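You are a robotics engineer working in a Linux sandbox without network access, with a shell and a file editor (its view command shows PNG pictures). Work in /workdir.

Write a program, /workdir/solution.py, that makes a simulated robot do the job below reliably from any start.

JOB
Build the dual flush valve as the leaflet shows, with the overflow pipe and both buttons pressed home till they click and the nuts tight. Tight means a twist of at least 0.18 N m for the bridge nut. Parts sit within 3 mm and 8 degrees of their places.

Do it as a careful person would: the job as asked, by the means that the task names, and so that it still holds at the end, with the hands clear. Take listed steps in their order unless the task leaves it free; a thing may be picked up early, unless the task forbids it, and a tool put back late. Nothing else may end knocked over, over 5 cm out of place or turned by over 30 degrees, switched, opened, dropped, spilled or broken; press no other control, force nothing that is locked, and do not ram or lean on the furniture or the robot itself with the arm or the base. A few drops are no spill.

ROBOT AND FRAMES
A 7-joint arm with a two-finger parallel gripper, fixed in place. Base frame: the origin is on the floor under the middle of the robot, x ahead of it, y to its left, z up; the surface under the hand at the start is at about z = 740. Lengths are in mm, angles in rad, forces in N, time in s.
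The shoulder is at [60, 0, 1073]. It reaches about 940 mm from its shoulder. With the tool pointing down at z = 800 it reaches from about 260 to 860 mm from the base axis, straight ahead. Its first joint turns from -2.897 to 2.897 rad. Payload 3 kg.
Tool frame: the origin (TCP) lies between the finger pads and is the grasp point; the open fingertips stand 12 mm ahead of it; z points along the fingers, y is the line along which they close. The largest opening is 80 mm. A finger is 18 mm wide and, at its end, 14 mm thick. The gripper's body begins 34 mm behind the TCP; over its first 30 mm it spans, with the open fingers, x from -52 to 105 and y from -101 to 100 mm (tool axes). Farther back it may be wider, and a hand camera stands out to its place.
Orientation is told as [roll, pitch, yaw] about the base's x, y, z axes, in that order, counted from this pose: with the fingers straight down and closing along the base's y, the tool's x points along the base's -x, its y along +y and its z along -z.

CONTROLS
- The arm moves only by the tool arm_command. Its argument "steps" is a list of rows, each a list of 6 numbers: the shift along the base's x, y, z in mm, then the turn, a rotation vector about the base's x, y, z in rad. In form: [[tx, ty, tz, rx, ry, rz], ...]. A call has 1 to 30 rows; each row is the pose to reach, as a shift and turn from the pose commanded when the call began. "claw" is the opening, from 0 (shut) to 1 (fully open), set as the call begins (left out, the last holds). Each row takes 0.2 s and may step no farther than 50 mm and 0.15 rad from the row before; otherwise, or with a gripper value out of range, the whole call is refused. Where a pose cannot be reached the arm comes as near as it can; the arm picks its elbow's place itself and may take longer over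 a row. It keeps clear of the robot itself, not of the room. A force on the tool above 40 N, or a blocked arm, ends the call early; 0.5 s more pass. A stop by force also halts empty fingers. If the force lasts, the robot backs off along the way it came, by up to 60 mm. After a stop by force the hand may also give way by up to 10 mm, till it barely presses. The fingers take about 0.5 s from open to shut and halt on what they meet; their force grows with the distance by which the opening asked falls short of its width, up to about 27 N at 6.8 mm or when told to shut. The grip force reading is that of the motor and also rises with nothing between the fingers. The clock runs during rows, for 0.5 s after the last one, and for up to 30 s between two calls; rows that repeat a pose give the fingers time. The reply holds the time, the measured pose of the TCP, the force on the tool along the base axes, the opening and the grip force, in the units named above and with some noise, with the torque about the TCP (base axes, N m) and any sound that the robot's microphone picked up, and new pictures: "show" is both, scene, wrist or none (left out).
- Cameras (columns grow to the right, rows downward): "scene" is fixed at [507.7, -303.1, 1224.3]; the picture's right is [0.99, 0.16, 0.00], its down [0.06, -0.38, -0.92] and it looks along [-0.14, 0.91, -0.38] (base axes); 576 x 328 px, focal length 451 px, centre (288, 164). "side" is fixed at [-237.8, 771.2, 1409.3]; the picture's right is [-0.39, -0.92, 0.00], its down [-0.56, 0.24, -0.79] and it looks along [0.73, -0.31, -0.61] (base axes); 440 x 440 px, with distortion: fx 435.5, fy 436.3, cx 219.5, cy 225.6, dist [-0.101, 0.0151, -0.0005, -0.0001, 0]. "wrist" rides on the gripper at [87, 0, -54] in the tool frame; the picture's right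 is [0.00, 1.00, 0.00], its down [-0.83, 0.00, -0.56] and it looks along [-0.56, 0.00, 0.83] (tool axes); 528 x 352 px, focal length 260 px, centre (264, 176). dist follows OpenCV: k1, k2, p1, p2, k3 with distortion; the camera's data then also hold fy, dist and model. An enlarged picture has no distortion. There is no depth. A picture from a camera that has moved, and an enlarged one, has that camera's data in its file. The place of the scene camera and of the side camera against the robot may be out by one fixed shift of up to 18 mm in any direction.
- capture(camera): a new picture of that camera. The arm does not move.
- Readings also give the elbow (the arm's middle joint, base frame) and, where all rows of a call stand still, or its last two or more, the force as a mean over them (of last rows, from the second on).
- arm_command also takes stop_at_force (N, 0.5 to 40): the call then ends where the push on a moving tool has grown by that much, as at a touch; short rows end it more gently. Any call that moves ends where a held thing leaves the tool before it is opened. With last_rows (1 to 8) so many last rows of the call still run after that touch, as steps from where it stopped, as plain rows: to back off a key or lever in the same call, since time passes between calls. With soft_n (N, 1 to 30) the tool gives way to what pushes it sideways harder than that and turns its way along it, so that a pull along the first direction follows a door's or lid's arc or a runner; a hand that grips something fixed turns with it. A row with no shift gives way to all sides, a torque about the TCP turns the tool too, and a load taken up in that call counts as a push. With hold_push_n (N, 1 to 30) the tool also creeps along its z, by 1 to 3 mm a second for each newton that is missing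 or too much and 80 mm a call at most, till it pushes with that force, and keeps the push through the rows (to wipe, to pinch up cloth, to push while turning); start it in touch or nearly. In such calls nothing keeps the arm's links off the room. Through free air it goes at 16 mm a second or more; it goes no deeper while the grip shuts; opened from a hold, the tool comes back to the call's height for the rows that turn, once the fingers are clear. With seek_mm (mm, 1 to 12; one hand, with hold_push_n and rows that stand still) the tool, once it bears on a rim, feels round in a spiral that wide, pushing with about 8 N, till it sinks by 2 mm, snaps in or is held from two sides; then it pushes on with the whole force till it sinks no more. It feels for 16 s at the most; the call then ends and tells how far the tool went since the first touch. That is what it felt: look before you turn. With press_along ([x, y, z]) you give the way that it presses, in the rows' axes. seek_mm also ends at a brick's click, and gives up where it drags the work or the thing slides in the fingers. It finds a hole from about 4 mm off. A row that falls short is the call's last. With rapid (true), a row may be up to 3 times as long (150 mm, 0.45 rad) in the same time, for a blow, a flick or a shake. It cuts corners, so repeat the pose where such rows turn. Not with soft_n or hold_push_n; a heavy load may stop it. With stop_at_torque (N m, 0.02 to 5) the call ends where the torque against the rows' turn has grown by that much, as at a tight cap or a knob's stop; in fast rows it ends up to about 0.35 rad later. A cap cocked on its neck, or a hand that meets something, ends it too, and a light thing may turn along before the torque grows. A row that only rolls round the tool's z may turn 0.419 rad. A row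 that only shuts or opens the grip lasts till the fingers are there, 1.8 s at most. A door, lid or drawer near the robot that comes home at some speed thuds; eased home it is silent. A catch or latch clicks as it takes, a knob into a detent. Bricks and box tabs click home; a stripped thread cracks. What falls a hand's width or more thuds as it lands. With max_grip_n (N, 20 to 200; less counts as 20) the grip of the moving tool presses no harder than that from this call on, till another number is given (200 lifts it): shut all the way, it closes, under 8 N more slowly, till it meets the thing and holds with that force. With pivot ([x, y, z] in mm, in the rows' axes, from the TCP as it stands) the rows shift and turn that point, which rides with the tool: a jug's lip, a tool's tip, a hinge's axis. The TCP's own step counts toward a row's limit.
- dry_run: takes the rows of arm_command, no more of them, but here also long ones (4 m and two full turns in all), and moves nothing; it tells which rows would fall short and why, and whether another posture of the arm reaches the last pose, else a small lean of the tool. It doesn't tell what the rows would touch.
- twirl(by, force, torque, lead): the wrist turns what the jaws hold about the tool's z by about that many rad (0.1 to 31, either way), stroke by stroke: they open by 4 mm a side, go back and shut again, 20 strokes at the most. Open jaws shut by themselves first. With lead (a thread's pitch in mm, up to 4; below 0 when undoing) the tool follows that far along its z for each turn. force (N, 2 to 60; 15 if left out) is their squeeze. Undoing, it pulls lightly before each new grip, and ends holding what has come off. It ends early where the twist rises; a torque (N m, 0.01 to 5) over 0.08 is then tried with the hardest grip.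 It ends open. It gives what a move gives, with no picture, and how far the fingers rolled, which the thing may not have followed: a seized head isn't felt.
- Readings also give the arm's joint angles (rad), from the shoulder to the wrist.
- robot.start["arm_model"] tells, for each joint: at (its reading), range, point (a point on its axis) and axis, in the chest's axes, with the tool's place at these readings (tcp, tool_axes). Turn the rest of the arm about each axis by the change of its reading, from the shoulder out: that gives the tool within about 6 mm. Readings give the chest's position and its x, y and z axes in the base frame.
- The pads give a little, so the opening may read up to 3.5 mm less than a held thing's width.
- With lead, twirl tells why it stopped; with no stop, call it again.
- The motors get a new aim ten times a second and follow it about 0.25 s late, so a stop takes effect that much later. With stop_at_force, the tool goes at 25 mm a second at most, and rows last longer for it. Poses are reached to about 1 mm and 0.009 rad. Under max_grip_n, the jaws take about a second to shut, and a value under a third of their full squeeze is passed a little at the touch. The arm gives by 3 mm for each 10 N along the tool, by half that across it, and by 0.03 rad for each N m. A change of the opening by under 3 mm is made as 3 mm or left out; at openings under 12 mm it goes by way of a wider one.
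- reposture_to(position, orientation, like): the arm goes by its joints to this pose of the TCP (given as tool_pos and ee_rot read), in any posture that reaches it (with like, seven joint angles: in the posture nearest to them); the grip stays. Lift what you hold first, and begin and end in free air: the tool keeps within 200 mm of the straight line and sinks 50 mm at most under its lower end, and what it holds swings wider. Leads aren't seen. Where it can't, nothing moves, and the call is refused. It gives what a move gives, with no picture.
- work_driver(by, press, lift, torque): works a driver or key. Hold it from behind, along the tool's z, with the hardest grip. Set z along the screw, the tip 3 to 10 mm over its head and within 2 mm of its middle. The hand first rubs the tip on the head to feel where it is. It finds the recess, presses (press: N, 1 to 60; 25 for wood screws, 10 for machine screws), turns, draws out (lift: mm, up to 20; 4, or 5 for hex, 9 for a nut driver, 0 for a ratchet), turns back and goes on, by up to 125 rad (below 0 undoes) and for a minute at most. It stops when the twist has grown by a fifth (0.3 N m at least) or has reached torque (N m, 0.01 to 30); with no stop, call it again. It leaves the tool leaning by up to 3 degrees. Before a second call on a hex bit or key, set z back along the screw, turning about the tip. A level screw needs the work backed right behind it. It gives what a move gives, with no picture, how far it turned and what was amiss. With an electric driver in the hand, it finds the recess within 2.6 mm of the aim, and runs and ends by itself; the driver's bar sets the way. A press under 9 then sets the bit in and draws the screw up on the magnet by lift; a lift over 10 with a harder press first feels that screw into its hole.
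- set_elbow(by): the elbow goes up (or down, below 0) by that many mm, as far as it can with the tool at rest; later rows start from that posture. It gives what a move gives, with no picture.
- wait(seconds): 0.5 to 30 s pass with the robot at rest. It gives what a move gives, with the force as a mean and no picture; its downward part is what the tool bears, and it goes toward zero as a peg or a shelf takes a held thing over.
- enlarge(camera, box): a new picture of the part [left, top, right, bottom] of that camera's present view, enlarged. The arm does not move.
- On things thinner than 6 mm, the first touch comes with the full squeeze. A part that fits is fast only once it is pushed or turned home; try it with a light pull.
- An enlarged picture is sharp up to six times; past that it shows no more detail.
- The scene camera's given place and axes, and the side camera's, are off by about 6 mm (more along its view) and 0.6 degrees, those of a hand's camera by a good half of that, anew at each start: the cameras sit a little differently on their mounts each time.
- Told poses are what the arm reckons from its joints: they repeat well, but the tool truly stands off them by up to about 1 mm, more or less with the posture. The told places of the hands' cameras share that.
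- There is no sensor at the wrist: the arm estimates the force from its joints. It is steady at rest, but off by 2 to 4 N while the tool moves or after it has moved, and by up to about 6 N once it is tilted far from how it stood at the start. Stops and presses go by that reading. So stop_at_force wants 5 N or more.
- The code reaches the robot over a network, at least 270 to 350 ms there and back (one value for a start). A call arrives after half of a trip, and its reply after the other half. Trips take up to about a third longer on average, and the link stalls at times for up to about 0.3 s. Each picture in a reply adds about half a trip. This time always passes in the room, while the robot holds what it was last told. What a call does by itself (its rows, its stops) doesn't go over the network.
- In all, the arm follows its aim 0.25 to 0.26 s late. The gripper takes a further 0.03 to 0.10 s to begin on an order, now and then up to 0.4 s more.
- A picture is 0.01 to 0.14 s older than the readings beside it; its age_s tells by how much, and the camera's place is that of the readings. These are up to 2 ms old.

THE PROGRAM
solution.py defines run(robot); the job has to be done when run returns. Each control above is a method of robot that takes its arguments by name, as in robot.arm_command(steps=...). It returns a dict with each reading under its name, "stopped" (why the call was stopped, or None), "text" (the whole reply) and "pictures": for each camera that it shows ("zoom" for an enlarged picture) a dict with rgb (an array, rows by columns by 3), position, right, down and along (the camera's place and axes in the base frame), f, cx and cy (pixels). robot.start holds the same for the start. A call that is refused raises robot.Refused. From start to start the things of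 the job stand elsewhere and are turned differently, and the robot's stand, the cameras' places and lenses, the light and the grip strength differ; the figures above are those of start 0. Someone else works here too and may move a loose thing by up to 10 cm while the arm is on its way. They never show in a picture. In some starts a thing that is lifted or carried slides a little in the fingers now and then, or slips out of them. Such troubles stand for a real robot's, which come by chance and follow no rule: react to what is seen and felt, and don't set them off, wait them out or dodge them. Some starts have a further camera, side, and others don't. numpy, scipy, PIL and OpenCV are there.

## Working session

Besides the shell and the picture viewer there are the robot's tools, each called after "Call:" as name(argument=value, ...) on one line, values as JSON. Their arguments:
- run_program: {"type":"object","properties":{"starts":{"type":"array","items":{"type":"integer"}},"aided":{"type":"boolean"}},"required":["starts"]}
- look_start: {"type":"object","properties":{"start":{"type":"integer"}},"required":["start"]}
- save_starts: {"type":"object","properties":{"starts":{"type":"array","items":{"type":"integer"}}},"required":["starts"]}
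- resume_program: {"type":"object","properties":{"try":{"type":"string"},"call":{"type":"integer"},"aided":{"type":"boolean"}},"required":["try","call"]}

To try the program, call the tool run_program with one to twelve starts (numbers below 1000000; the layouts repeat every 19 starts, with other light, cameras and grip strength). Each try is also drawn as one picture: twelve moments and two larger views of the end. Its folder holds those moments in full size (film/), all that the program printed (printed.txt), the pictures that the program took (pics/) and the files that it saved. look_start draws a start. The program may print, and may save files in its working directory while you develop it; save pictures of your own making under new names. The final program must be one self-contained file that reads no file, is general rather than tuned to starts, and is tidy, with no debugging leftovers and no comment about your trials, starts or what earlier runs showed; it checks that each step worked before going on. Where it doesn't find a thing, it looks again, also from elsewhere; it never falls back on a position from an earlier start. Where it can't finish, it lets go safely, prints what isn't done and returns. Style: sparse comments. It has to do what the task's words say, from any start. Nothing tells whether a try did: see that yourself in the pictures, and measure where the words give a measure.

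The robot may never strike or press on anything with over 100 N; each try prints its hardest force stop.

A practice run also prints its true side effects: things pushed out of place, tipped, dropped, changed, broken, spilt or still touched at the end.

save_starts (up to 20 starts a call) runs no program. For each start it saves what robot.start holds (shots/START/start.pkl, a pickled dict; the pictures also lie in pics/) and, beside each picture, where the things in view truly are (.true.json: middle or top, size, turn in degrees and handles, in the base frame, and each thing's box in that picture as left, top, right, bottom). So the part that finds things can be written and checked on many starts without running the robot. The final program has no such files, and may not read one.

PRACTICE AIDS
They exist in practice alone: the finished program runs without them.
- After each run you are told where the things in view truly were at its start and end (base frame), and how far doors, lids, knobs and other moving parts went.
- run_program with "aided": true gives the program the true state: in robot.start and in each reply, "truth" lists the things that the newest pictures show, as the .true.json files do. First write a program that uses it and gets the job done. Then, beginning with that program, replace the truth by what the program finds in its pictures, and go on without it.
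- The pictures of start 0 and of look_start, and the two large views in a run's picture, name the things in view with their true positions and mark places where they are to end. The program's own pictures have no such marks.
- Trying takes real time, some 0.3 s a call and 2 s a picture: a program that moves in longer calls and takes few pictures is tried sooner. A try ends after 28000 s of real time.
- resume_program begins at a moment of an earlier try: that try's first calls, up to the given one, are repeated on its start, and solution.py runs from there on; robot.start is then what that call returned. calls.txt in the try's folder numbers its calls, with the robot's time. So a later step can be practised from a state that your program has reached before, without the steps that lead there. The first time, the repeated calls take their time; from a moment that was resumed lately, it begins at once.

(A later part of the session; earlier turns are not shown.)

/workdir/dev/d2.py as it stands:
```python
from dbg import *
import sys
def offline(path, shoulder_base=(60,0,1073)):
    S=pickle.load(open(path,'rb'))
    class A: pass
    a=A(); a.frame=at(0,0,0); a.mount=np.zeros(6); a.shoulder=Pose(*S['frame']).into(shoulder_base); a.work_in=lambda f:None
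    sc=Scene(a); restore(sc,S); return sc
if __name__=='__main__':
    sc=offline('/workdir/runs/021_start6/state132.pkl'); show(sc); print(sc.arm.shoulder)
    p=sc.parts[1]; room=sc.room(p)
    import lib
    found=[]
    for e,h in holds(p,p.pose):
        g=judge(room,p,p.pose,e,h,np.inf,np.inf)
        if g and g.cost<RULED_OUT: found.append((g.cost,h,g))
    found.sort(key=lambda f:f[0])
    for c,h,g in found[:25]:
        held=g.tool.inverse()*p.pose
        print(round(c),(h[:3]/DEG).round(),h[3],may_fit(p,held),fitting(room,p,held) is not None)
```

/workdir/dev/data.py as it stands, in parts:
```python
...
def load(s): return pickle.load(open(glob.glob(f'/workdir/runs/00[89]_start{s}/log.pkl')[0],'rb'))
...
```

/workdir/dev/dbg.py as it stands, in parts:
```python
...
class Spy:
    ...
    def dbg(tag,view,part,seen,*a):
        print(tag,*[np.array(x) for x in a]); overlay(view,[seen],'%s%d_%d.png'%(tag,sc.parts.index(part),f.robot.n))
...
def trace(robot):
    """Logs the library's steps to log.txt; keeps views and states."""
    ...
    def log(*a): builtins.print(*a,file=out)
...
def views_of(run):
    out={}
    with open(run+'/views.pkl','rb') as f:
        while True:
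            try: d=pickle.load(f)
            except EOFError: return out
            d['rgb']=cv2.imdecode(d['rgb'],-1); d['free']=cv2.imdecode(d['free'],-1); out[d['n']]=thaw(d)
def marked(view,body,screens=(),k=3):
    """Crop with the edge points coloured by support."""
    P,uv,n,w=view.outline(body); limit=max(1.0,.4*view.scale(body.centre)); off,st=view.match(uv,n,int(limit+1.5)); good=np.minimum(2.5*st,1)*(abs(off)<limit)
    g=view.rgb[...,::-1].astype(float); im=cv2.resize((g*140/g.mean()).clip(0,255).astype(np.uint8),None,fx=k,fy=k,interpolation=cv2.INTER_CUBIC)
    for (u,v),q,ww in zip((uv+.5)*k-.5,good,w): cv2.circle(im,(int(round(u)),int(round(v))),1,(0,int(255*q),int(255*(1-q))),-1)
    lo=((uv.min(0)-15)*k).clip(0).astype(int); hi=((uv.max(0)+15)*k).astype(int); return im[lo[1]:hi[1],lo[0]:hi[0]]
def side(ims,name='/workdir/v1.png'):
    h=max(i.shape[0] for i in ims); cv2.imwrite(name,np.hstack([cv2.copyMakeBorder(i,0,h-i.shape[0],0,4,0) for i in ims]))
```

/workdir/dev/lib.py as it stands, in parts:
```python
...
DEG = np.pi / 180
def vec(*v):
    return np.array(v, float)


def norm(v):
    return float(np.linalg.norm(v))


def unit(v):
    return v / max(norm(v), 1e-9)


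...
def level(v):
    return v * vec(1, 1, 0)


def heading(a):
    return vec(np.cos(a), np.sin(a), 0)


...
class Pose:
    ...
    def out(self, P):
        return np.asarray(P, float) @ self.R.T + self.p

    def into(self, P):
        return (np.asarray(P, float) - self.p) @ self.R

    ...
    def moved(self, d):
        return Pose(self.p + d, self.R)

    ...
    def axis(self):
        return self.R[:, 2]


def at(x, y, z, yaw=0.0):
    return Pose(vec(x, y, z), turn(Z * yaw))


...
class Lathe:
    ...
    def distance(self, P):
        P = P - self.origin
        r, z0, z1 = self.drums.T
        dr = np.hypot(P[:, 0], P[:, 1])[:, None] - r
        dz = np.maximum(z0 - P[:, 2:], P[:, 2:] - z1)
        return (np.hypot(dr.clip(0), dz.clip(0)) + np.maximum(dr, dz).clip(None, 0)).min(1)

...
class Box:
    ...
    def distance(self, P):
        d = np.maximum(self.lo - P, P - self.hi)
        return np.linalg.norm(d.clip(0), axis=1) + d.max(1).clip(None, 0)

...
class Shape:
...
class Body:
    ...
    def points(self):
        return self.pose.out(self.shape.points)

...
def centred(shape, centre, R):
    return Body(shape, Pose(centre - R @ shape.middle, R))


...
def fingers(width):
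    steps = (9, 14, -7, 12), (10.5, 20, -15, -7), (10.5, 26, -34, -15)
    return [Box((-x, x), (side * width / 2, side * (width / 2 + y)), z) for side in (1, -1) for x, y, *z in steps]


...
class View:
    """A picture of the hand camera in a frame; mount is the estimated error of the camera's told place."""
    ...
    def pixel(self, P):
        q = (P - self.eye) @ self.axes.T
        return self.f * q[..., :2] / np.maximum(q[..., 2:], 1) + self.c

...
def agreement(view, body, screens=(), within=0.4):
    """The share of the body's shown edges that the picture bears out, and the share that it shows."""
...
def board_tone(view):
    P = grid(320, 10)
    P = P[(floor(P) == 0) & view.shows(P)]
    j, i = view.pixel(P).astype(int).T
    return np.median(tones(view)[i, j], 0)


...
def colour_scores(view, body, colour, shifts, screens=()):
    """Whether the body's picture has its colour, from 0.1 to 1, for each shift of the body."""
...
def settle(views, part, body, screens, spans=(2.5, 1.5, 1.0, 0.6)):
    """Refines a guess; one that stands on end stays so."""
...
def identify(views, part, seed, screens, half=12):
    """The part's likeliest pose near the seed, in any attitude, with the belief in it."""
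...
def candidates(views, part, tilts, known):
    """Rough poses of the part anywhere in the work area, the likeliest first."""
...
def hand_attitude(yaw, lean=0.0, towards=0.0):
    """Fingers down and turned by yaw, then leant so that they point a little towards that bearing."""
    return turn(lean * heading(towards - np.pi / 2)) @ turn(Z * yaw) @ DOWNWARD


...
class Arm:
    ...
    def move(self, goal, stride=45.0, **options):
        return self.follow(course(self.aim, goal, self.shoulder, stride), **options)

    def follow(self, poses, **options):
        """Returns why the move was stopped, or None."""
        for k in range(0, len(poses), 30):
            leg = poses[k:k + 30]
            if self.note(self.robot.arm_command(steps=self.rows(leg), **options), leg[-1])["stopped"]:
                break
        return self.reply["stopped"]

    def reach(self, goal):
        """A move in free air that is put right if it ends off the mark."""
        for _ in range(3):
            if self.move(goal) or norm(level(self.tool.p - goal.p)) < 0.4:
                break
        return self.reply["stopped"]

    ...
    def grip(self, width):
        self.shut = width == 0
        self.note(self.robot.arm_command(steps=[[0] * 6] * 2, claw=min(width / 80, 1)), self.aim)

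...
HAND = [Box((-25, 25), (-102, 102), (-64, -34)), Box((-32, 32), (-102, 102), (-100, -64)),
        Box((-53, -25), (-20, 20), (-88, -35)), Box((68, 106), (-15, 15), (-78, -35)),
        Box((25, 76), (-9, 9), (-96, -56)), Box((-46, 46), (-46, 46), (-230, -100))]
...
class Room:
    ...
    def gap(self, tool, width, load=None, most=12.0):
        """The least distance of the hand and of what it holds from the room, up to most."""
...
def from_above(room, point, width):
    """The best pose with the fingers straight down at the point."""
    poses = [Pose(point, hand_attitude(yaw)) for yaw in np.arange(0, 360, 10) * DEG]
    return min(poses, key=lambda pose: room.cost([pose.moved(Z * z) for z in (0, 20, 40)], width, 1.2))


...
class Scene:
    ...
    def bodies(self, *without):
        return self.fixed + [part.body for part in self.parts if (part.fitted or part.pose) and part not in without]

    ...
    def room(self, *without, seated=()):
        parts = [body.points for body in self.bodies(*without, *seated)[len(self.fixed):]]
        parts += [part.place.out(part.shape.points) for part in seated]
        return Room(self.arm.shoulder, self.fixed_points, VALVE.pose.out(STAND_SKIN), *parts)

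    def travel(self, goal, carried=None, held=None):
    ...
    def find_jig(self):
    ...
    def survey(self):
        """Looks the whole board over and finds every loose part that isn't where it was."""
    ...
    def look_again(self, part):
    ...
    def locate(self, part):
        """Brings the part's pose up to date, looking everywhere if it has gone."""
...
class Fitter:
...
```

```bash
cd /workdir/runs; for s in 101 102 103 104 106 107; do echo "== $s"; grep -n -A16 -E "STRESS" 031_start$s/log.txt | tail -17 | cut -c1-200; done; grep -h -E "stroke |nudge" 031_start10[05467]/log.txt | cut -c1-160
```

```text
== 101
40:Setback: STRESS drop of lift tube at [-101.   38.  182.].
41-== survey  #190 t278 real327
42-  stand [0.73 0.71 0.68 0.64 0.69 0.43] [-0.23 -0.3 ] -0.002
43-  again lift tube None
44-    id lift tube pan 0.32 [-216.  171.   10.] 93
45-    id lift tube pan 0.69 [-235.  136.    7.] 98
46-    id lift tube [260, 265] 0.61 [-234.  134.    8.] 96
47-  missing [] tilted [('lift tube', 96)]
48-  TRUTH lift tube [-233.56  135.63    7.34] 98 SEEN (array([-234.32,  134.19,    7.64]), 96)
49-== bring lift tube #265 t383 real430
50-    id lift tube [270, 274] 0.59 [-235.  136.    6.] 98
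51-  again lift tube (array([-234.3,  134.1,    7.7]), 96)
52-== nudge lift tube #274 t396 real469
53-  stroke (array([-221.63,   89.96,   16.13]), array([-278.62,  109.83,   16.13]), array([-0.16,  0.48, -0.86]))
54-  #280 arm_command ['stop_at_force'] F [0.7, 0.1, 3.1] w 0.0 ['out of reach, approached as far as the arm can: row 3 (row 3: the arm is stretched; short by 13.0 mm and 0.0 rad)']
55-== bring lift tube #281 t440 real526
56-    id lift tube [286, 289] 0.60 [-242.  139.    7.] 97
== 102
53:Setback: STRESS drop of ballast ring at [-45. -30. 182.].
54-== survey  #254 t347 real463
55-  stand [0.79 0.71 0.59 0.62 0.72 0.64] [-0.27  0.09] 0.001
56-  again ballast ring None
57-    id ballast ring pan 0.55 [-44. -28.  20.] 0
58-    id ballast ring [313, 315] 0.78 [-44. -28.  20.] 0
59-  missing [] tilted [('large button', 29)]
60-  TRUTH ballast ring [-43.21 -27.57  19.64] 0 SEEN (array([-43.86, -27.91,  19.51]), 0)
61-== bring ballast ring #315 t415 real533
62-  again ballast ring (array([-43.8, -28.3,  19.6]), 0)
63-== nudge ballast ring #321 t424 real650
64-  stroke None
65-== make_room ballast ring #321 t424 real688
66-Setback: the fingers can't get at the ballast ring.
67-== survey  #323 t457 real1080
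68-  stand [0.75 0.77 0.81 0.78 0.69 0.  ] [-0.22  0.02] 0.002
69-  missing [] tilted [('large button', 29)]
== 103
108:Setback: STRESS drop of valve bridge at [ 42. -43. 187.].
109-== survey  #524 t697 real914
110-  stand [0.76 0.75 0.44 0.62 0.51 0.  ] [0.04 0.21] 0.003
111-  again valve bridge None
112-    id small button [579, 582] 0.81 [ 74. -99.   7.] 0
113-  again small button (array([ 74.3, -98.7,   7.3]), 0)
114-    id valve bridge pan 0.75 [ 44. -72.  13.] 27
115-    id valve bridge [587, 589] 0.85 [ 44. -72.  12.] 24
116-  missing [] tilted [('valve bridge', 24)]
117-  TRUTH valve bridge [ 44.58 -72.75  13.  ] 27 SEEN (array([ 44.28, -72.21,  12.35]), 24)
118-== bring valve bridge #589 t781 real998
119-    id valve bridge [592, 594] 0.84 [ 44. -72.  13.] 24
120-  again valve bridge (array([ 44.3, -72.4,  12.5]), 24)
121-== nudge valve bridge #594 t790 real1103
122-  stroke (array([136.04, -51.59,  31.88]), array([ 73.07, -64.07,  31.88]), array([-0.23, -0.12, -0.97]))
123-== bring valve bridge #601 t834 real1215
124-    id valve bridge [604, 606] 0.37 [ -8. -75.   6.] 0
== 104
132:Setback: STRESS drop of left bridge nut at [ 92. -15. 187.].
133-== survey  #643 t937 real1222
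134-  stand [0.72 0.8  0.58 0.61 0.38 0.4 ] [-0.33  0.4 ] -0.000
135-  again left bridge nut None
136-    id left bridge nut pan 0.47 [116. -12.   7.] 179
137-    id left bridge nut [695, 698] 0.62 [117. -12.   8.] 178
138-    id left bridge nut pan 0.45 [ 41. -56.  28.] 63
139-    id left bridge nut [701, 704] 0.34 [ 57. -55.  28.] 65
140-    id left bridge nut pan 0.47 [116. -12.   7.] 179
141-    id left bridge nut [707, 710] 0.35 [117. -12.   4.] 30
142-    id left bridge nut [714, 719] 0.31 [-65.  86.  13.] 105
143-  missing [] tilted [('left bridge nut', 178), ('right bridge nut', 45)]
144-  TRUTH bridge nut [116.86 -11.93   7.39] 180 SEEN (array([116.63, -12.22,   7.59]), 178)
145-== bring left bridge nut #719 t1060 real1379
146-    id left bridge nut [722, 725] 0.63 [117. -12.   8.] 179
147-  again left bridge nut (array([116.6, -12.4,   7.4]), 178)
148-  take lean22 pitch156 cost205 w35 False
== 106
169:Setback: STRESS drop of left bridge nut at [ 23.  43. 187.].
170-== survey  #814 t1235 real1576
171-  stand [0.81 0.8  0.74 0.46 0.51 0.22] [0.43 0.45] 0.001
172-  again left bridge nut None
173-    id left bridge nut pan 0.52 [134. -66.  14.] 90
174-    id left bridge nut [867, 869] 0.37 [130. -66.  14.] 54
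175-    id left bridge nut pan 0.33 [58. 83. 27.] 87
176-    id left bridge nut [878, 881] 0.35 [-62.  86.  14.] 74
177-    id left bridge nut pan 0.52 [134. -66.  14.] 90
178-    id left bridge nut [885, 887] 0.36 [130. -65.  14.] 53
179-    id left bridge nut pan 0.34 [55. 83. 27.] 88
180-    id left bridge nut pan 0.33 [-49.  78.  31.] 88
181-    id left bridge nut pan 0.53 [-143. -148.    8.] 0
182-    id left bridge nut [906, 910] 0.69 [-143. -148.    7.] 0
183-  missing ['left bridge nut'] tilted []
184-  TRUTH bridge nut [133.57 -65.81  15.06] 90 SEEN None
185-== bring left bridge nut #910 t1399 real1778
== 107
208:Setback: STRESS drop of right bridge nut at [-63. -37. 187.].
209-== survey  #929 t1703 real3031
210-  stand [0.53 0.68 0.44 0.31 0.3  0.21] [-0.93 -0.2 ] -0.011
211-  again right bridge nut None
212-  again small button (array([203.6, -34.4,   7. ]), 0)
213-    id right bridge nut pan 0.49 [-52. -22.  23.] 13
214-    id right bridge nut [994, 997] 0.36 [-51. -22.  22.] 0
215-    id right bridge nut [1001, 1005] 0.44 [-53.  87.  10.] 108
216-    id right bridge nut pan 0.37 [-15.  78.  29.] 86
217-    id right bridge nut [1008, 1012] 0.35 [-2. 87. 12.] 105
218-    id right bridge nut pan 0.39 [-17.  78.  28.] 87
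219-    id right bridge nut [1015, 1020] 0.47 [-31.  85.  13.] 80
220-    id right bridge nut [1023, 1026] 0.45 [-0. 60. 25.] 23
221-    id right bridge nut [1030, 1034] 0.35 [43. 66. 29.] 109
222-  missing ['right bridge nut'] tilted []
223-  TRUTH bridge nut [-56.21   1.46 153.96] 0 SEEN None
224-== bring right bridge nut #1034 t1879 real3233
== nudge blue push rod #997 t1679 real2865
  stroke (array([ 49.58, -61.54,  26.31]), array([  -6.3 , -105.76,   26.31]), array([ 0.  ,  0.33, -0.94]))
== nudge ballast ring #344 t528 real816
  stroke (array([-62.91, -66.57,  30.47]), array([-76.78, -41.11,  30.47]), array([ 0.09,  0.13, -0.99]))
== nudge ballast ring #360 t587 real1085
  stroke None
== nudge valve bridge #681 t1138 real2021
  stroke (array([-54.59, -47.76,  33.9 ]), array([ 47.68, -69.9 ,  33.9 ]), array([ 0.29,  0.42, -0.86]))
```

```bash
cd /workdir/dev; cat > d11.py <<'EOF'
from d2 import *
run='/workdir/runs/031_start106'
V=views_of(run); sc=offline(run+'/state814.pkl'); p=sc.parts[7]; p.pose=None
pans=[v for n,v in V.items() if v.rgb.shape[1]>1000 and 814<n<867]
for v in pans: v.white=board_tone(v)
known=sc.bodies(); ims=[]
for s,seed in candidates(pans,p,(35,90),known)[:1]:
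    b,body=identify(pans,p,seed,known); print(s,b,body.centre,body.pose.axis)
views=[V[867],V[869]]
b2,fit=settle(views,p,body,[]); print(b2,fit.centre,fit.pose.axis,[agreement(v,fit) for v in views],[colour_scores(v,fit,'black',np.zeros((1,3))) for v in views])
b3,fit3=identify(views,p,body,known); print(b3,fit3.centre,fit3.pose.axis)
side([marked(v,f,k=1) for f in (fit,fit3) for v in views])
EOF
OMP_NUM_THREADS=1 python3 d11.py; sed -n '148,200p' ../runs/031_start104/log.txt | cut -c1-160
```

```text
0.5858226418495178 0.5186137456000491 [133.73 -65.89  13.89] [-0.99 -0.1  -0.01]
0.5822250385496258 [133.45 -65.58  14.05] [-0.99 -0.11  0.02] [(0.6564104866186419, 1.0), (0.5662620943355725, 1.0)] [array([1.]), array([1.])]
0.3733443264315464 [129.98 -65.59  14.  ] [ 0.78 -0.2   0.59]
  take lean22 pitch156 cost205 w35 False
  held 0.73 [-0.21 -0.37 -0.46] [-0.01  0.    0.01]
== set_down  #734 t1094 real1415
  #739 arm_command ['stop_at_force'] F [2.1, 0.0, -0.3] w 26.4 ['stopped in row 11']
== bring left bridge nut #742 t1121 real1471
    id left bridge nut [746, 750] 0.35 [-224. -153.   14.] 54
  again left bridge nut None
== survey  #750 t1133 real1480
  stand [0.72 0.75 0.58 0.44 0.64 0.28] [-0.35  0.43] -0.002
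    id left bridge nut pan 0.53 [-224. -153.   15.] 89
    id left bridge nut [802, 804] 0.35 [-224. -152.   14.] 55
    id left bridge nut [808, 811] 0.46 [-43.  86.  15.] 76
    id left bridge nut pan 0.53 [-224. -153.   15.] 89
    id left bridge nut [821, 823] 0.34 [-224. -153.   15.] 52
    id left bridge nut [833, 836] 0.32 [-53.  87.  13.] 104
    id left bridge nut pan 0.39 [-2. 78. 30.] 86
    id left bridge nut [839, 842] 0.33 [ 5. 72. 27.] 74
  missing ['left bridge nut'] tilted [('right bridge nut', 45)]
  TRUTH bridge nut [-224.28 -152.61   14.39] 90 SEEN None
== survey  #842 t1281 real1654
  stand [0.82 0.7  0.7  0.33 0.6  0.5 ] [-0.2   0.37] 0.000
    id left bridge nut pan 0.64 [-224. -153.   15.] 92
    id left bridge nut [888, 890] 0.35 [-225. -153.   15.] 54
    id left bridge nut [894, 898] 0.34 [-60.  86.  14.] 78
    id left bridge nut pan 0.64 [-224. -153.   15.] 92
    id left bridge nut [901, 903] 0.35 [-224. -153.   15.] 53
    id left bridge nut [908, 912] 0.32 [-53.  86.  14.] 78
    id left bridge nut pan 0.31 [-45.  79.  28.] 93
    id left bridge nut [916, 920] 0.31 [-55.  87.  14.] 77
  missing ['left bridge nut'] tilted [('right bridge nut', 45)]
  TRUTH bridge nut [-224.28 -152.61   14.39] 90 SEEN None
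Setback: the left bridge nut is nowhere to be seen.
== secure left bridge nut #922 t1428 real1823
  stand [0.85 0.79] [0.01 0.59] 0.000
  guide 0.09 [ 0.14 -0.12  1.42] tilt 0
  stand [0.87 0.79 0.66] [-0.04  0.67] -0.000
  guide 0.08 [ 0.01 -0.01  1.04] tilt 0
  stand [0.88 0.79 0.65 0.72] [-0.06  0.64] -0.000
  guide 0.10 [ 0.15 -0.15  1.23] tilt 0
Setback: the left bridge nut isn't on the stand.
== survey  #939 t1462 real1863
  stand [0.69 0.8  0.73 0.64 0.2  0.  ] [-0.35  0.35] 0.002
    id left bridge nut pan 0.61 [-224. -153.   14.] 90
    id left bridge nut [990, 992] 0.36 [-224. -152.   13.] 56
    id left bridge nut pan 0.55 [-56.  82.  25.] 92
    id left bridge nut [996, 999] 0.31 [-62.  87.  13.] 105
    id left bridge nut pan 0.38 [ 49. -55.  27.] 62
    id left bridge nut [1003, 1005] 0.33 [ 58. -55.  27.] 116
    id left bridge nut pan 0.61 [-224. -153.   14.] 90
    id left bridge nut [1008, 1010] 0.35 [-225. -153.   15.] 53
  missing ['left bridge nut'] tilted [('right bridge nut', 45)]
  TRUTH bridge nut [-224.28 -152.61   14.39] 90 SEEN None
== bring left bridge nut #1023 t1603 real2030
```

```bash
cd /workdir/dev; cat > d12.py <<'EOF'
from d2 import *
run='/workdir/runs/031_start107'
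V=views_of(run); sc=offline(run+'/state929.pkl'); p=sc.parts[8]; p.pose=None; known=sc.bodies()
S=pickle.load(open(run+'/state929.pkl','rb')); c=Pose(*S['frame']).into([392,564,772]); print(c)
rows=[]
for ns,c in (((994,997),c),((1015,1020),vec(-31,85,13)),((1023,1026),vec(0,60,25))):
    views=[V[n] for n in ns]
    b,fit=identify(views,p,centred(NUT,c,np.eye(3)),known); print(b,fit.centre,fit.pose.axis,[agreement(v,fit,known) for v in views],[colour_scores(v,fit,'black',np.zeros((1,3)),known) for v in views])
    ims=[]
    for v in views:
        ims+= [cv2.resize(v.rgb[...,::-1],(300,200)), cv2.resize(marked(v,fit,k=1),(200,200))]
    rows.append(np.hstack(ims))
cv2.imwrite('/workdir/v1.png',np.vstack(rows))
EOF
OMP_NUM_THREADS=1 python3 d12.py
```

```text
[-51.35 -20.48  22.96]
0.3480175043041481 [-50.84 -22.13  22.19] [0. 0. 1.] [(0.35390562994759783, 1.0), (0.3769311290911132, 1.0)] [array([1.]), array([1.])]
0.4705690285237239 [-43.83  85.03  12.74] [-0.01 -0.98  0.18] [(0.7832167832167832, 0.9794520547945206), (0.26290379999857677, 1.0)] [array([1.]), array([1.])]
0.5229902078591149 [ 0.36 59.02 23.94] [ 0.   -0.32  0.95] [(0.43916584612909454, 0.40869565217391307), (0.8019158281833737, 0.4)] [array([1.]), array([1.])]
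```

View /workdir/v1.png

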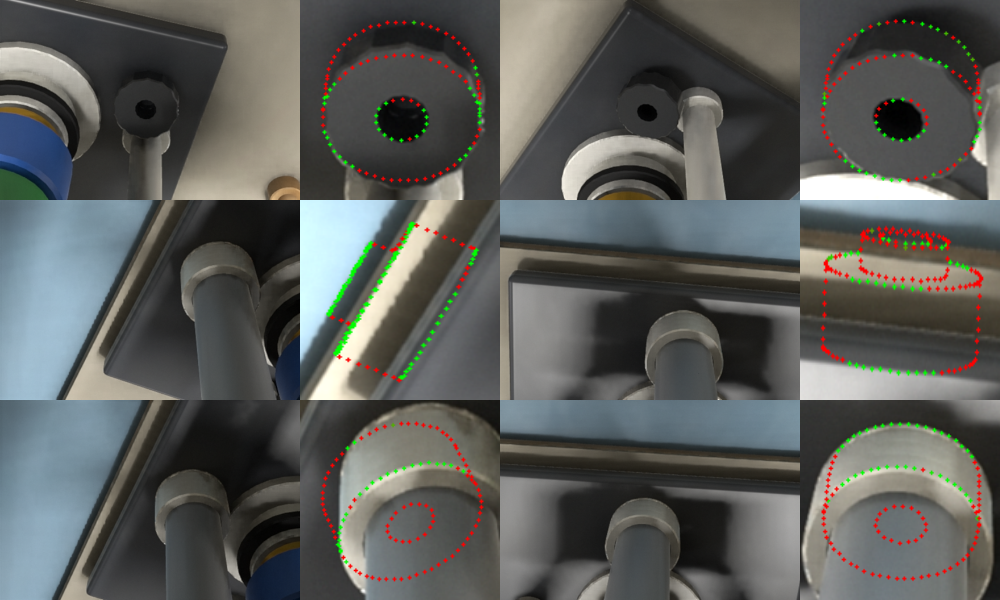

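```bash
cd /workdir/runs; sed -n '123,150p' 031_start103/log.txt | cut -c1-170; echo; sed -n '55,125p' 031_start107/log.txt | grep -v "stand \[" | cut -c1-150; grep -A14 "nudge blue" 031_start105/log.txt | cut -c1-150
```

```text
== bring valve bridge #601 t834 real1215
    id valve bridge [604, 606] 0.37 [ -8. -75.   6.] 0
    id valve bridge [609, 611, 613, 616] 0.34 [ -7. -75.   6.] 0
  again valve bridge None
== survey  #616 t859 real1236
  stand [0.74 0.63 0.67 0.58 0.63 0.43] [0.01 0.14] 0.002
    id valve bridge pan 0.83 [ 40. -72.   6.] 0
    id valve bridge [662, 666] 0.83 [ 40. -72.   6.] 0
  missing [] tilted []
  TRUTH valve bridge [ 40.34 -72.75   6.  ] 0 SEEN (array([ 40.03, -72.25,   5.77]), 0)
  again valve bridge (array([ 40. , -72.1,   5.8]), 0)
== nudge valve bridge #670 t933 real1420
  stroke None
== make_room valve bridge #670 t933 real1481
Setback: the fingers can't get at the valve bridge.
== survey  #673 t968 real1800
  stand [0.82 0.8  0.68 0.54 0.64 0.55] [0.1  0.37] 0.000
  missing [] tilted []
  TRUTH valve bridge [ 40.34 -72.75   6.  ] 0 SEEN (array([ 39.96, -72.05,   5.83]), 0)
== bring valve bridge #721 t1010 real1858
  again valve bridge (array([ 40.1, -72.2,   6. ]), 0)
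== nudge valve bridge #727 t1026 real1960
  stroke None
== make_room valve bridge #727 t1026 real2018
Setback: the fingers can't get at the valve bridge.
== survey  #729 t1060 real2345
  stand [0.73 0.69 0.55 0.62 0.37 0.  ] [0.1  0.28] 0.002
  missing [] tilted []

    id ballast ring [259, 261] 0.81 [-301. -199.    4.] 23
  again ballast ring (array([-301.3, -199.1,    4. ]), 23)
  take lean23 pitch0 cost48 w52 True
  held 0.77 [-0.35 -0.85  0.93] [-0.  0.  0.]
  #275 arm_command ['claw'] F [-0.1, 0.5, -0.3] w 42.3 ['heard: thud']
Setback: STRESS drop of ballast ring at [-81. -29. 182.].
== survey  #279 t443 real581
  again ballast ring None
    id ballast ring pan 0.38 [-79. -30.  20.] 0
    id ballast ring [335, 338] 0.73 [-79. -29.  20.] 0
  missing [] tilted [('right bridge nut', 43)]
  TRUTH ballast ring [-78.96 -28.14  18.96] 0 SEEN (array([-79.06, -29.32,  19.53]), 0)
== bring ballast ring #338 t518 real664
  again ballast ring (array([-79.3, -29.3,  19.4]), 0)
== nudge ballast ring #344 t528 real816
  stroke (array([-62.91, -66.57,  30.47]), array([-76.78, -41.11,  30.47]), array([ 0.09,  0.13, -0.99]))
== bring ballast ring #351 t571 real879
    id ballast ring [355, 360] 0.70 [-93. -14.  14.] 28
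  again ballast ring (array([-92.6, -13.8,  13.9]), 28)
== nudge ballast ring #360 t587 real1085
  stroke None
== make_room ballast ring #360 t587 real1141
== move_aside blue push rod #360 t587 real1171
    id blue push rod [364, 366] 0.69 [-118.  -19.   28.] 0
  again blue push rod (array([-118. ,  -19.4,   28.2]), 0)
  take lean0 pitch0 cost20 w30 True
  held 0.64 [-0.54 -0.09 -0.08] [ 0.01 -0.    0.  ]
== set_down  #375 t644 real1212
== bring ballast ring #383 t659 real1238
    id ballast ring [387, 390] 0.74 [-93. -13.  13.] 28
  again ballast ring (array([-92.5, -13.5,  13.1]), 28)
  take lean23 pitch6 cost96 w50 True
  held 0.41 [ 0.56  0.23 -0.77] [-0.02 -0.    0.  ]
  held 0.63 [ 0.16 -0.16  0.43] [-0.01 -0.    0.  ]
  push 7 False [0.1  0.36 8.73] [-0.15 -1.98  8.3 ]
  #413 arm_command ['hold_push_n', 'seek_mm', 'press_along'] F [0.7, -0.3, -0.3] w 36.3 ['mean force: [-0.57, -1.19, 6.18]', 'the tool went since the 
  seek [  6.93  -1.43 114.96]
  push 7 True [-0.39 -0.47  0.5 ] [ 1.42  0.28 -1.1 ]
== secure ballast ring #426 t759 real1451
  guide 0.59 [-0.55 -0.27  0.62] tilt 0
== bring large float #436 t773 real1465
  again large float (array([-213.4, -128.1,   13. ]), 0)
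  take lean0 pitch0 cost20 w64 True
  held 0.68 [ 0.19 -0.23 -0.12] [-0.01  0.    0.  ]
  held 0.69 [ 0.08  0.35 -0.06] [-0. -0.  0.]
  push 7 True [-0.56 -0.12 -0.39] [0.64 0.49 0.6 ]
  push 7 True [0.17 0.34 0.2 ] [ 0.28  0.42 -0.5 ]
== secure large float #483 t837 real1550
  guide 0.61 [-0.49  0.09  0.68] tilt 1
== bring small float #491 t844 real1560
  again small float (array([ -96.5, -191.8,   10. ]), 0)
  take lean0 pitch0 cost22 w56 True
  held 0.69 [ 0.21 -0.04 -0.09] [-0.01 -0.    0.  ]
  held 0.69 [0.08 0.06 0.15] [-0. -0.  0.]
  push 7 True [-0.66  0.14 -0.17] [ 0.    0.71 -0.3 ]
  push 7 True [-0.02  0.09 -0.32] [-0.63  0.5   1.6 ]
== secure small float #533 t901 real1639
  guide 0.63 [-0.73 -0.1   0.36] tilt 1
== bring overflow pipe #540 t908 real1685
    id overflow pipe [544, 546] 0.65 [-275.  -33.   52.] 0
  again overflow pipe (array([-275.2,  -33. ,   52.2]), 0)
  take lean0 pitch0 cost19 w38 True
  held 0.73 [ 0.58 -0.39 -0.1 ] [-0.01  0.    0.  ]
  held 0.63 [-1.45 -0.45 -2.95] [ 0.02  0.   -0.  ]
== nudge blue push rod #997 t1679 real2865
  stroke (array([ 49.58, -61.54,  26.31]), array([  -6.3 , -105.76,   26.31]), array([ 0.  ,  0.33, -0.94]))
  #1004 arm_command ['stop_at_force'] F [-1.1, 1.0, -0.7] w 0.0 ['stopped in row 6:']
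== bring blue push rod #1005 t1724 real2979
  again blue push rod None
== survey  #1011 t1731 real2988
  stand [0.72 0.76 0.72 0.67 0.64 0.  ] [-0.13  0.16] 0.005
    id blue push rod pan 0.54 [-13. -94.   8.] 90
    id blue push rod [1060, 1064] 0.70 [-14. -94.   8.] 90
  missing [] tilted [('blue push rod', 90)]
  TRUTH blue push rod [-13.5  -94.13   9.61] 90 SEEN (array([-13.51, -94.15,   7.97]), 90)
    id blue push rod [1068, 1071] 0.68 [-13. -94.   8.] 91
  again blue push rod (array([-13.4, -94.3,   8. ]), 90)
  take lean0 pitch90 cost107 w29 False
  held 0.77 [-0.04  0.25  0.52] [-0.    0.   -0.01]
```

```bash
cd /workdir/dev; cat > exp1.py <<'EOF'
import sys,os,re,pickle; sys.path.insert(0,'/workdir/dev')
import dbg, lib
from lib import *
def run(robot):
    robot=dbg.Spy(robot); dbg.trace(robot); log=dbg.print
    f=Fitter(robot); arm,sc=f.arm,f.scene; shots=[]
    cam=robot.start['pictures']['scene']; P=np.array(cam['position'])+380*np.array(cam['along'])-80*Z
    for yaw in (0,90,150,-60):
        arm.move(Pose(P,hand_attitude(yaw*DEG)))
        pic=robot.enlarge(camera='scene',box=[108,20,468,300])['pictures']['zoom']
        shots.append((dict(pic),arm.tool.p,arm.tool.R))
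    pickle.dump(shots,open('shots.pkl','wb'))
    sc.find_jig(); sc.survey()
    for k in (2,6,7,12,10):
        p=sc.parts[k]; sc.look_again(p); c0=p.body.centre; top=p.body.points[:,2].max(); room=sc.room(p)
        tool=from_above(room,vec(*c0[:2],top+12),0); log('DRAG',p.name,c0,p.pose.axis,room.gap(tool,0))
        ds=[heading(a) for a in np.arange(0,360,15)*DEG]
        if abs(p.pose.axis[2])<.5: ds=[unit(level(p.pose.axis)),-unit(level(p.pose.axis))]
        d=max(ds,key=lambda d:min(room.gap(tool.moved(40*d),0),p.body.distance(room.points-40*d).min(),12)-.01*norm((c0+40*d-vec(0,-70,0))[:2]))
        arm.grip(0); sc.travel(tool.moved(25*Z)); arm.reach(tool.moved(4*Z)); log('  free',arm.force)
        arm.move(tool.moved(-2*Z),stride=2); log('  down',arm.tool.p-tool.p,arm.force)
        a=arm.aim; a=Pose(vec(*a.p[:2],tool.p[2]-2),a.R)
        for s in (20,40):
            arm.follow([a.moved(t*d) for t in np.arange(s-15,s+1,5)]); log('  drag',arm.tool.p-tool.p,arm.force)
        arm.move(arm.aim.moved(40*Z),stride=15)
        p.pose=p.pose.moved(30*d); sc.locate(p); log('  RESULT',40*d,p.pose and p.body.centre-c0)
EOF
cp exp1.py ../solution.py
```

```text
(no output)
```

Call:
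run_program(starts=[0], aided=true)

```text
start 0: the program crashed; ended at 371 s after 228 calls; force stops 1, the hardest at 40 N; side effects: none; picture: runs/032_start0/film.png
truly, at the start (base frame, mm): flush seal middle [402.0, 699.0, 761.0], turned -45.0 degrees; lift tube middle [356.0, 759.0, 789.0], turned -45.0 degrees; ballast ring middle [289.0, 626.0, 754.0], turned 140.0 degrees; large float middle [202.0, 603.0, 762.0], turned -135.0 degrees; small float middle [302.0, 712.0, 759.0], turned 77.0 degrees; valve bridge middle [494.0, 330.0, 755.0], turned -77.0 degrees; green push rod middle [633.0, 421.0, 777.0], turned -177.0 degrees; blue push rod middle [739.0, 500.0, 748.0], turned 65.0 degrees; overflow pipe middle [260.0, 748.0, 801.0], turned -45.0 degrees; bridge nut middle [569.0, 505.0, 756.0], turned -126.0 degrees; small flush button middle [353.0, 576.0, 756.0], turned -78.0 degrees; bridge nut middle [646.0, 338.0, 756.0], turned 24.0 degrees; large flush button middle [486.0, 454.0, 756.0], turned -136.0 degrees; flush valve board middle [441.0, 540.0, 758.0], turned -45.0 degrees; flush valve stand middle [488.0, 587.0, 831.0], turned -45.0 degrees
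truly, at the end (base frame, mm): flush seal middle [402.0, 699.0, 761.0], turned -45.0 degrees; lift tube middle [356.0, 759.0, 789.0], turned -45.0 degrees; ballast ring middle [315.0, 600.0, 754.0], turned 140.0 degrees; large float middle [202.0, 603.0, 762.0], turned -135.0 degrees; small float middle [302.0, 712.0, 759.0], turned 77.0 degrees; valve bridge middle [467.0, 358.0, 755.0], turned -77.0 degrees; green push rod middle [633.0, 421.0, 777.0], turned -177.0 degrees; blue push rod middle [739.0, 500.0, 748.0], turned 65.0 degrees; overflow pipe middle [260.0, 748.0, 801.0], turned -45.0 degrees; bridge nut middle [568.0, 505.0, 756.0], turned -126.0 degrees; small flush button middle [353.0, 576.0, 756.0], turned -78.0 degrees; bridge nut middle [631.0, 343.0, 756.0], turned 24.0 degrees; large flush button middle [470.0, 473.0, 756.0], turned -136.0 degrees; flush valve board middle [441.0, 540.0, 758.0], turned -45.0 degrees; flush valve stand middle [488.0, 587.0, 831.0], turned -45.0 degrees; flush valve leaflet middle [690.0, 734.0, 873.0], turned -50.0 degrees
Traceback (most recent call last):
  File "solution.py", line 15, in run
    p=sc.parts[k]; sc.look_again(p); c0=p.body.centre; top=p.body.points[:,2].max(); room=sc.room(p)
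                   ~~~~~~~~~~~~~^^^
  File "/workdir/dev/dbg.py", line 64, in g
    r=f(*a,**k)
  File "/workdir/dev/lib.py", line 1597, in look_again
    views = self.close_ups(part.body, part, count)
  File "/workdir/dev/lib.py", line 1590, in close_ups
    for pose in self.vantages(body, part, count):
                ~~~~~~~~~~~~~^^^^^^^^^^^^^^^^^^^
  File "/workdir/dev/lib.py", line 1566, in vantages
    shoulder, room, centre = self.arm.shoulder, self.room(), body.centre
                                                             ^^^^^^^^^^^
  File "/workdir/dev/lib.py", line 252, in centre
    return self.pose.out(self.shape.middle)
           ^^^^^^^^^^^^^
AttributeError: 'NoneType' object has no attribute 'out'
```

```bash
cd /workdir/dev; grep -vE "^    id" ../runs/032_start0/log.txt | cut -c1-220; grep -E "rod" ../runs/032_start0/log.txt | head; cat > d13.py <<'EOF'
from dbg import *
S=pickle.load(open('/workdir/runs/032_start0/shots.pkl','rb')); ims=[]
for pic,p,R in S:
    v=View(pic,at(0,0,0),np.zeros(6)); tool=Pose(p,R); im=v.rgb[...,::-1].copy(); print(im.shape)
    for b in HAND+fingers(80):
        c=v.pixel(tool.out(b.corners))
        for i in range(8):
            for k in (1,2,4):
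                if not i&k: cv2.line(im,tuple(c[i].astype(int)),tuple(c[i|k].astype(int)),(0,255,0),1)
    ims.append(cv2.resize(im,(720,560)))
cv2.imwrite('/workdir/v1.png',np.vstack([np.hstack(ims[:2]),np.hstack(ims[2:])]))
EOF
python3 d13.py
```

```text
jig [479.22 578.29 748.32] [ 2.76 -1.03  1.57  0.    0.   -0.  ]
== survey  #26 t50 real37
  missing ['blue push rod'] tilted []
  again ballast ring (array([-169. , -100.5,    5.4]), 0)
DRAG ballast ring [-168.99 -100.53    5.42] [0. 0. 1.] 12.0
  free [0.07 1.91 0.3 ]
  down [ 0.44 -0.24  0.76] [ 1.2  -0.92  7.4 ]
  drag [18.26  0.29  0.76] [-4.53  0.15  4.4 ]
  drag [37.64  0.55  1.06] [-5.09  0.43  5.1 ]
  again ballast ring (array([-131.6, -100.4,    5.5]), 0)
  RESULT [40.  0.  0.] [37.41  0.09  0.04]
  again valve bridge (array([ 185.8, -166.2,    6.1]), 0)
DRAG valve bridge [ 185.85 -166.21    6.06] [0. 0. 1.] 12.0
  free [-0.35  0.07  1.  ]
  down [ 0.39 -0.69  0.72] [-0.43 -1.55  6.4 ]
  drag [-18.98   0.47   0.62] [0.5  1.77 3.5 ]
  drag [-38.71   0.43   0.82] [ 4.59 -0.79 11.4 ]
  again valve bridge (array([ 147.1, -165.2,    5.9]), 0)
  RESULT [-40.   0.   0.] [-38.77   1.04  -0.16]
  again left bridge nut (array([287.8, -52.3,   7.6]), 0)
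DRAG left bridge nut [287.83 -52.29   7.55] [0. 0. 1.] 11.11086368560791
  free [-1.13  1.98 -0.7 ]
  down [0.49 0.69 0.62] [0.  2.4 2.6]
  drag [-13.88  -7.98   0.82] [4.67 4.23 6.3 ]
  #199 arm_command [] F [-1.6, 1.7, -0.1] w 0.0 ['stopped in row 3: the force on the tool passed its limit at 40 N (the readings are from after the stop); the commanded pose is now the measured one']
  drag [-16.71  -9.96   0.92] [-2.33  0.07 -0.1 ]
  again left bridge nut (array([274. , -59.6,   7.3]), 0)
  RESULT [-34.64 -20.     0.  ] [-13.82  -7.34  -0.24]
  again large button (array([ 93.1, -83.1,   7.3]), 0)
DRAG large button [ 93.06 -83.13   7.3 ] [0. 0. 1.] 12.0
  free [-0.35  1.06 -0.5 ]
  down [0.26 0.1  0.38] [ 0.07 -2.05  7.2 ]
  drag [-17.7    0.27   0.28] [ 6.36 -0.29  7.5 ]
  drag [-38.35   0.3    0.48] [ 8.06 -0.58  6.3 ]
  again large button (array([ 67.9, -80.5,   7.1]), 0)
  RESULT [-40.   0.   0.] [-25.18   2.61  -0.21]
    id green push rod pan 0.67 [220.  -3.  28.] 0
    id blue push rod pan 0.58 [239. 128.  -2.] 90
    id blue push rod pan 0.58 [239. 128.  -2.] 90
    id blue push rod pan 0.58 [239. 128.  -2.] 90
    id blue push rod pan 0.42 [255. 134.  -2.] 90
    id blue push rod pan 0.58 [239. 128.  -2.] 90
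  missing ['blue push rod'] tilted []
(328, 576, 3)
(328, 576, 3)
(328, 576, 3)
(328, 576, 3)
```

View /workdir/v1.png

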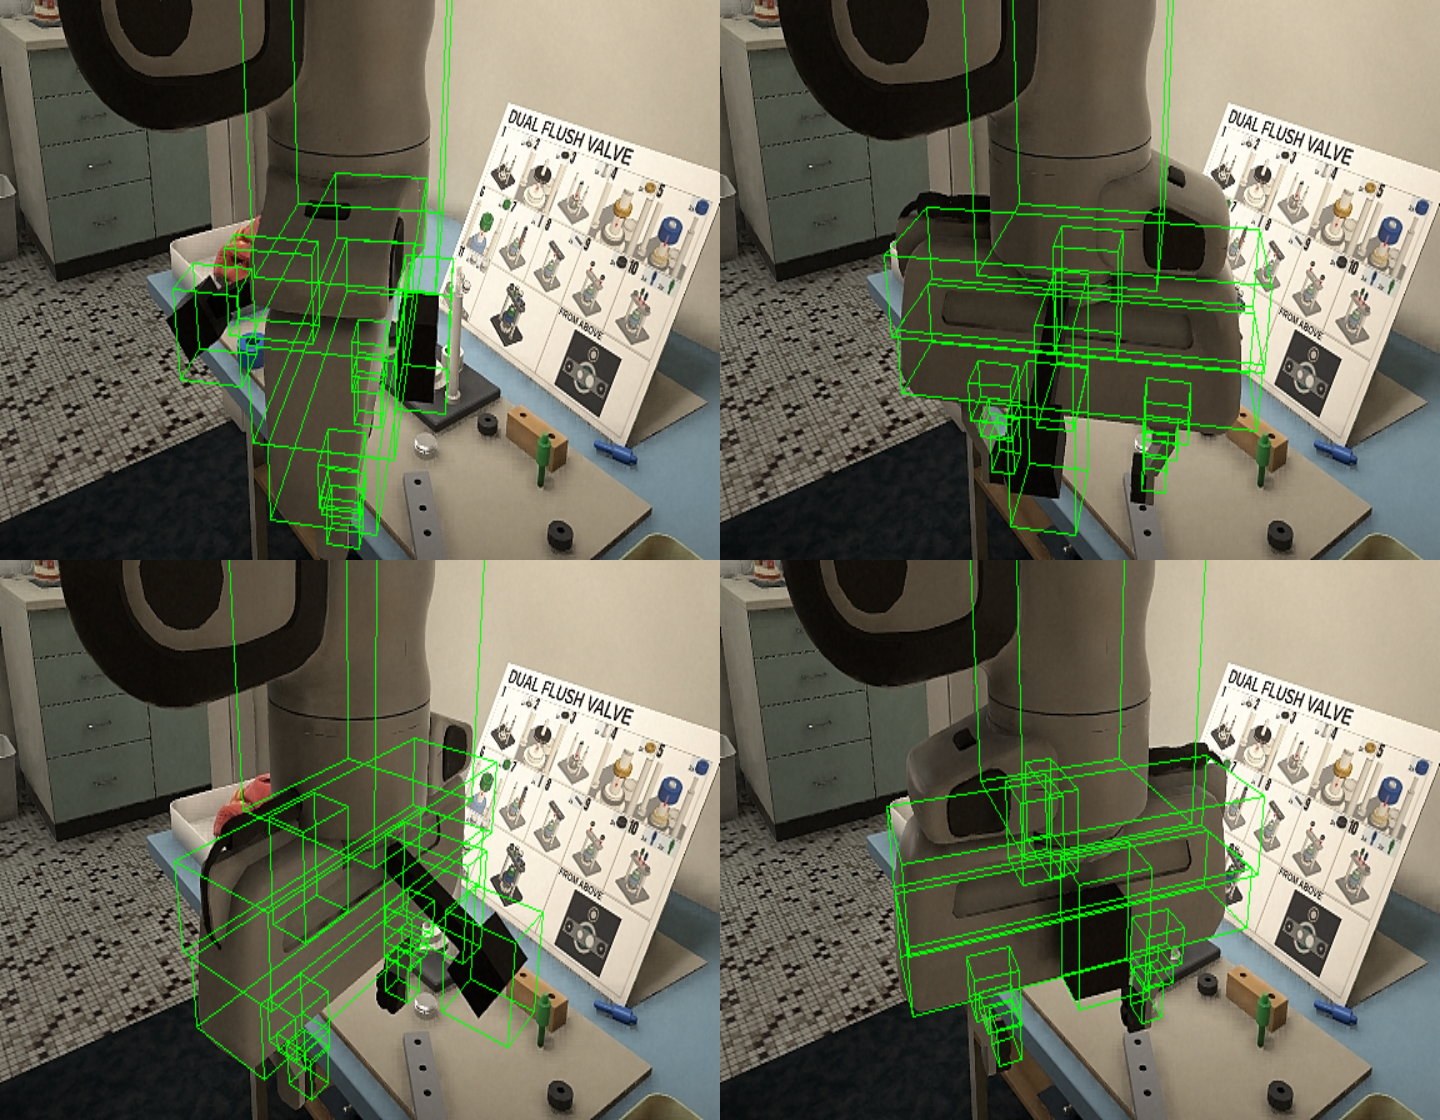

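```bash
cd /workdir/dev; grep -n -A3 -B1 "blue push" ../runs/032_start0/log.txt | cut -c1-120 | head -30; cat > d14.py <<'EOF'
from d2 import *
run='/workdir/runs/032_start0'
V=views_of(run); print([(n,v.rgb.shape[1]) for n,v in V.items() if 26<n<135])
EOF
python3 d14.py; cat cu.py; ls ../runs/032_start0
```

```text
6-    id large float [74, 78] 0.67 [-214. -178.   13.] 0
7:    id blue push rod pan 0.58 [239. 128.  -2.] 90
8:    id blue push rod pan 0.58 [239. 128.  -2.] 90
9-    id ballast ring pan 0.65 [-169. -101.    6.] 0
10-    id ballast ring [96, 99] 0.72 [-169. -100.    5.] 0
11-    id left bridge nut pan 0.72 [288. -52.   7.] 0
--
20-    id small button [116, 119] 0.79 [-88. -91.   7.] 0
21:    id blue push rod pan 0.58 [239. 128.  -2.] 90
22:    id blue push rod pan 0.42 [255. 134.  -2.] 90
23:    id blue push rod pan 0.58 [239. 128.  -2.] 90
24:  missing ['blue push rod'] tilted []
25-  again ballast ring (array([-169. , -100.5,    5.4]), 0)
26-DRAG ballast ring [-168.99 -100.53    5.42] [0. 0. 1.] 12.0
27-  free [0.07 1.91 0.3 ]
[(33, 1056), (41, 1056), (48, 1056), (55, 1056), (62, 1056), (70, 1056), (74, 528), (78, 528), (83, 528), (87, 528), (90, 528), (92, 528), (96, 528), (99, 528), (103, 528), (107, 528), (111, 528), (114, 528), (116, 528), (119, 528), (123, 528), (127, 528), (131, 528), (134, 528)]
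from d2 import *
import glob,re
def closeups(runs):
    """(run, part, views, scene) for each bring"""
    for run in runs:
        V=views_of(run); log=open(run+'/log.txt').read()
        for m in re.finditer(r'== bring (.*?) #(\d+) .*\n(?:    id.*\n)*  again .*?\(array\(\[(.*?)\]\), (\d+)\)',log):
            n=int(m[2]); sc=offline(run+'/state%d.pkl'%n); p=[q for q in sc.parts if q.name==m[1]][0]
            if p.pose is None: continue
            yield run[-2:],p,[V[k] for k in sorted(V) if k>n][:2],sc,int(m[4])
RUNS=[r for r in sorted(glob.glob('/workdir/runs/02[5-7]_*')+glob.glob('/workdir/runs/0[3-9]?_*')) if glob.glob(r+'/state*.pkl')]
calls.txt
film
film.png
log.txt
pics
printed.txt
shots.pkl
solution.py
views.pkl
```

```bash
cd /workdir/dev; cat > d14.py <<'EOF'
from d2 import *
run='/workdir/runs/032_start0'
V=views_of(run); pans=[V[n] for n in (33,41,48,55,62,70)]
for v in pans: v.white=board_tone(v)
p=kit()[10]; known=[VALVE,Body(Shape(BLOCK),ORIGIN)]
for s,seed in candidates(pans,p,(35,90),known)[:1]:
    b,body=identify(pans,p,seed,known); print(s,b,body.centre,body.pose.axis)
ims=[]
for ns in (83,87),(90,92),(123,127),(131,134):
    views=[V[n] for n in ns]; print([ (v.pixel(body.centre),v.tool[0]) for v in views])
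    b2,fit=settle(views,p,body,[]); print(ns,b2,fit.centre,fit.pose.axis,[agreement(v,fit) for v in views],[colour_scores(v,fit,'blue',np.zeros((1,3))) for v in views])
    b3,fit3=identify(views,p,body,known); print(b3,fit3.centre,fit3.pose.axis)
    if ns[0]==83: ims=[cv2.resize(v.rgb[...,::-1],None,fx=.7,fy=.7) for v in views]+[marked(v,fit,k=1) for v in views]
side(ims)
EOF
OMP_NUM_THREADS=1 python3 d14.py
```

```text
0.5070732533931732 0.5780696383656312 [238.88 127.57  -1.8 ] [0.94 0.35 0.01]
[(array([264.22, 174.84]), array([255.05,  56.  , 131.78])), (array([263.8 , 176.36]), array([200.83,  63.94, 132.18]))]
(83, 87) 0.6467323069071698 [239.39 127.3   -1.31] [0.94 0.35 0.  ] [(0.6092155279456793, 1.0), (0.7489223165593771, 1.0)] [array([1.]), array([1.])]
0.23675626466624922 [248.73 122.02  10.63] [-0.51 -0.53  0.67]
[(array([264.91, 176.4 ]), array([256.18,  56.  , 131.78])), (array([264.61, 178.78]), array([200.97,  64.08, 131.38]))]
(90, 92) 0.6404008927204569 [239.26 127.39  -1.57] [ 0.94  0.35 -0.  ] [(0.6171059203739512, 1.0), (0.7277359543390085, 1.0)] [array([1.]), array([1.])]
0.27249794858275533 [247.92 125.48   7.28] [-0.57 -0.61  0.56]
[(array([262.15, 176.42]), array([255.33,  55.72, 131.28])), (array([264.07, 175.87]), array([201.47,  64.58, 131.88]))]
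(123, 127) 0.6533890971509845 [239.34 127.29  -1.36] [0.94 0.34 0.01] [(0.6199180060013268, 1.0), (0.7521990980157406, 1.0)] [array([1.]), array([1.])]
0.2528941524324705 [248.62 126.06   5.98] [ 0.59  0.58 -0.57]
[(array([322.52, 186.59]), array([270.9 ,  61.21, 131.68])), (array([291.19, 134.09]), array([216.96,  70.84, 131.58]))]
(131, 134) 0.6493621736597625 [239.33 127.7   -2.06] [0.94 0.34 0.  ] [(0.7285083380828662, 1.0), (0.6351522266026349, 1.0)] [array([1.]), array([1.])]
0.27025561826313205 [246.17 123.2   11.36] [ 0.47  0.56 -0.68]
```

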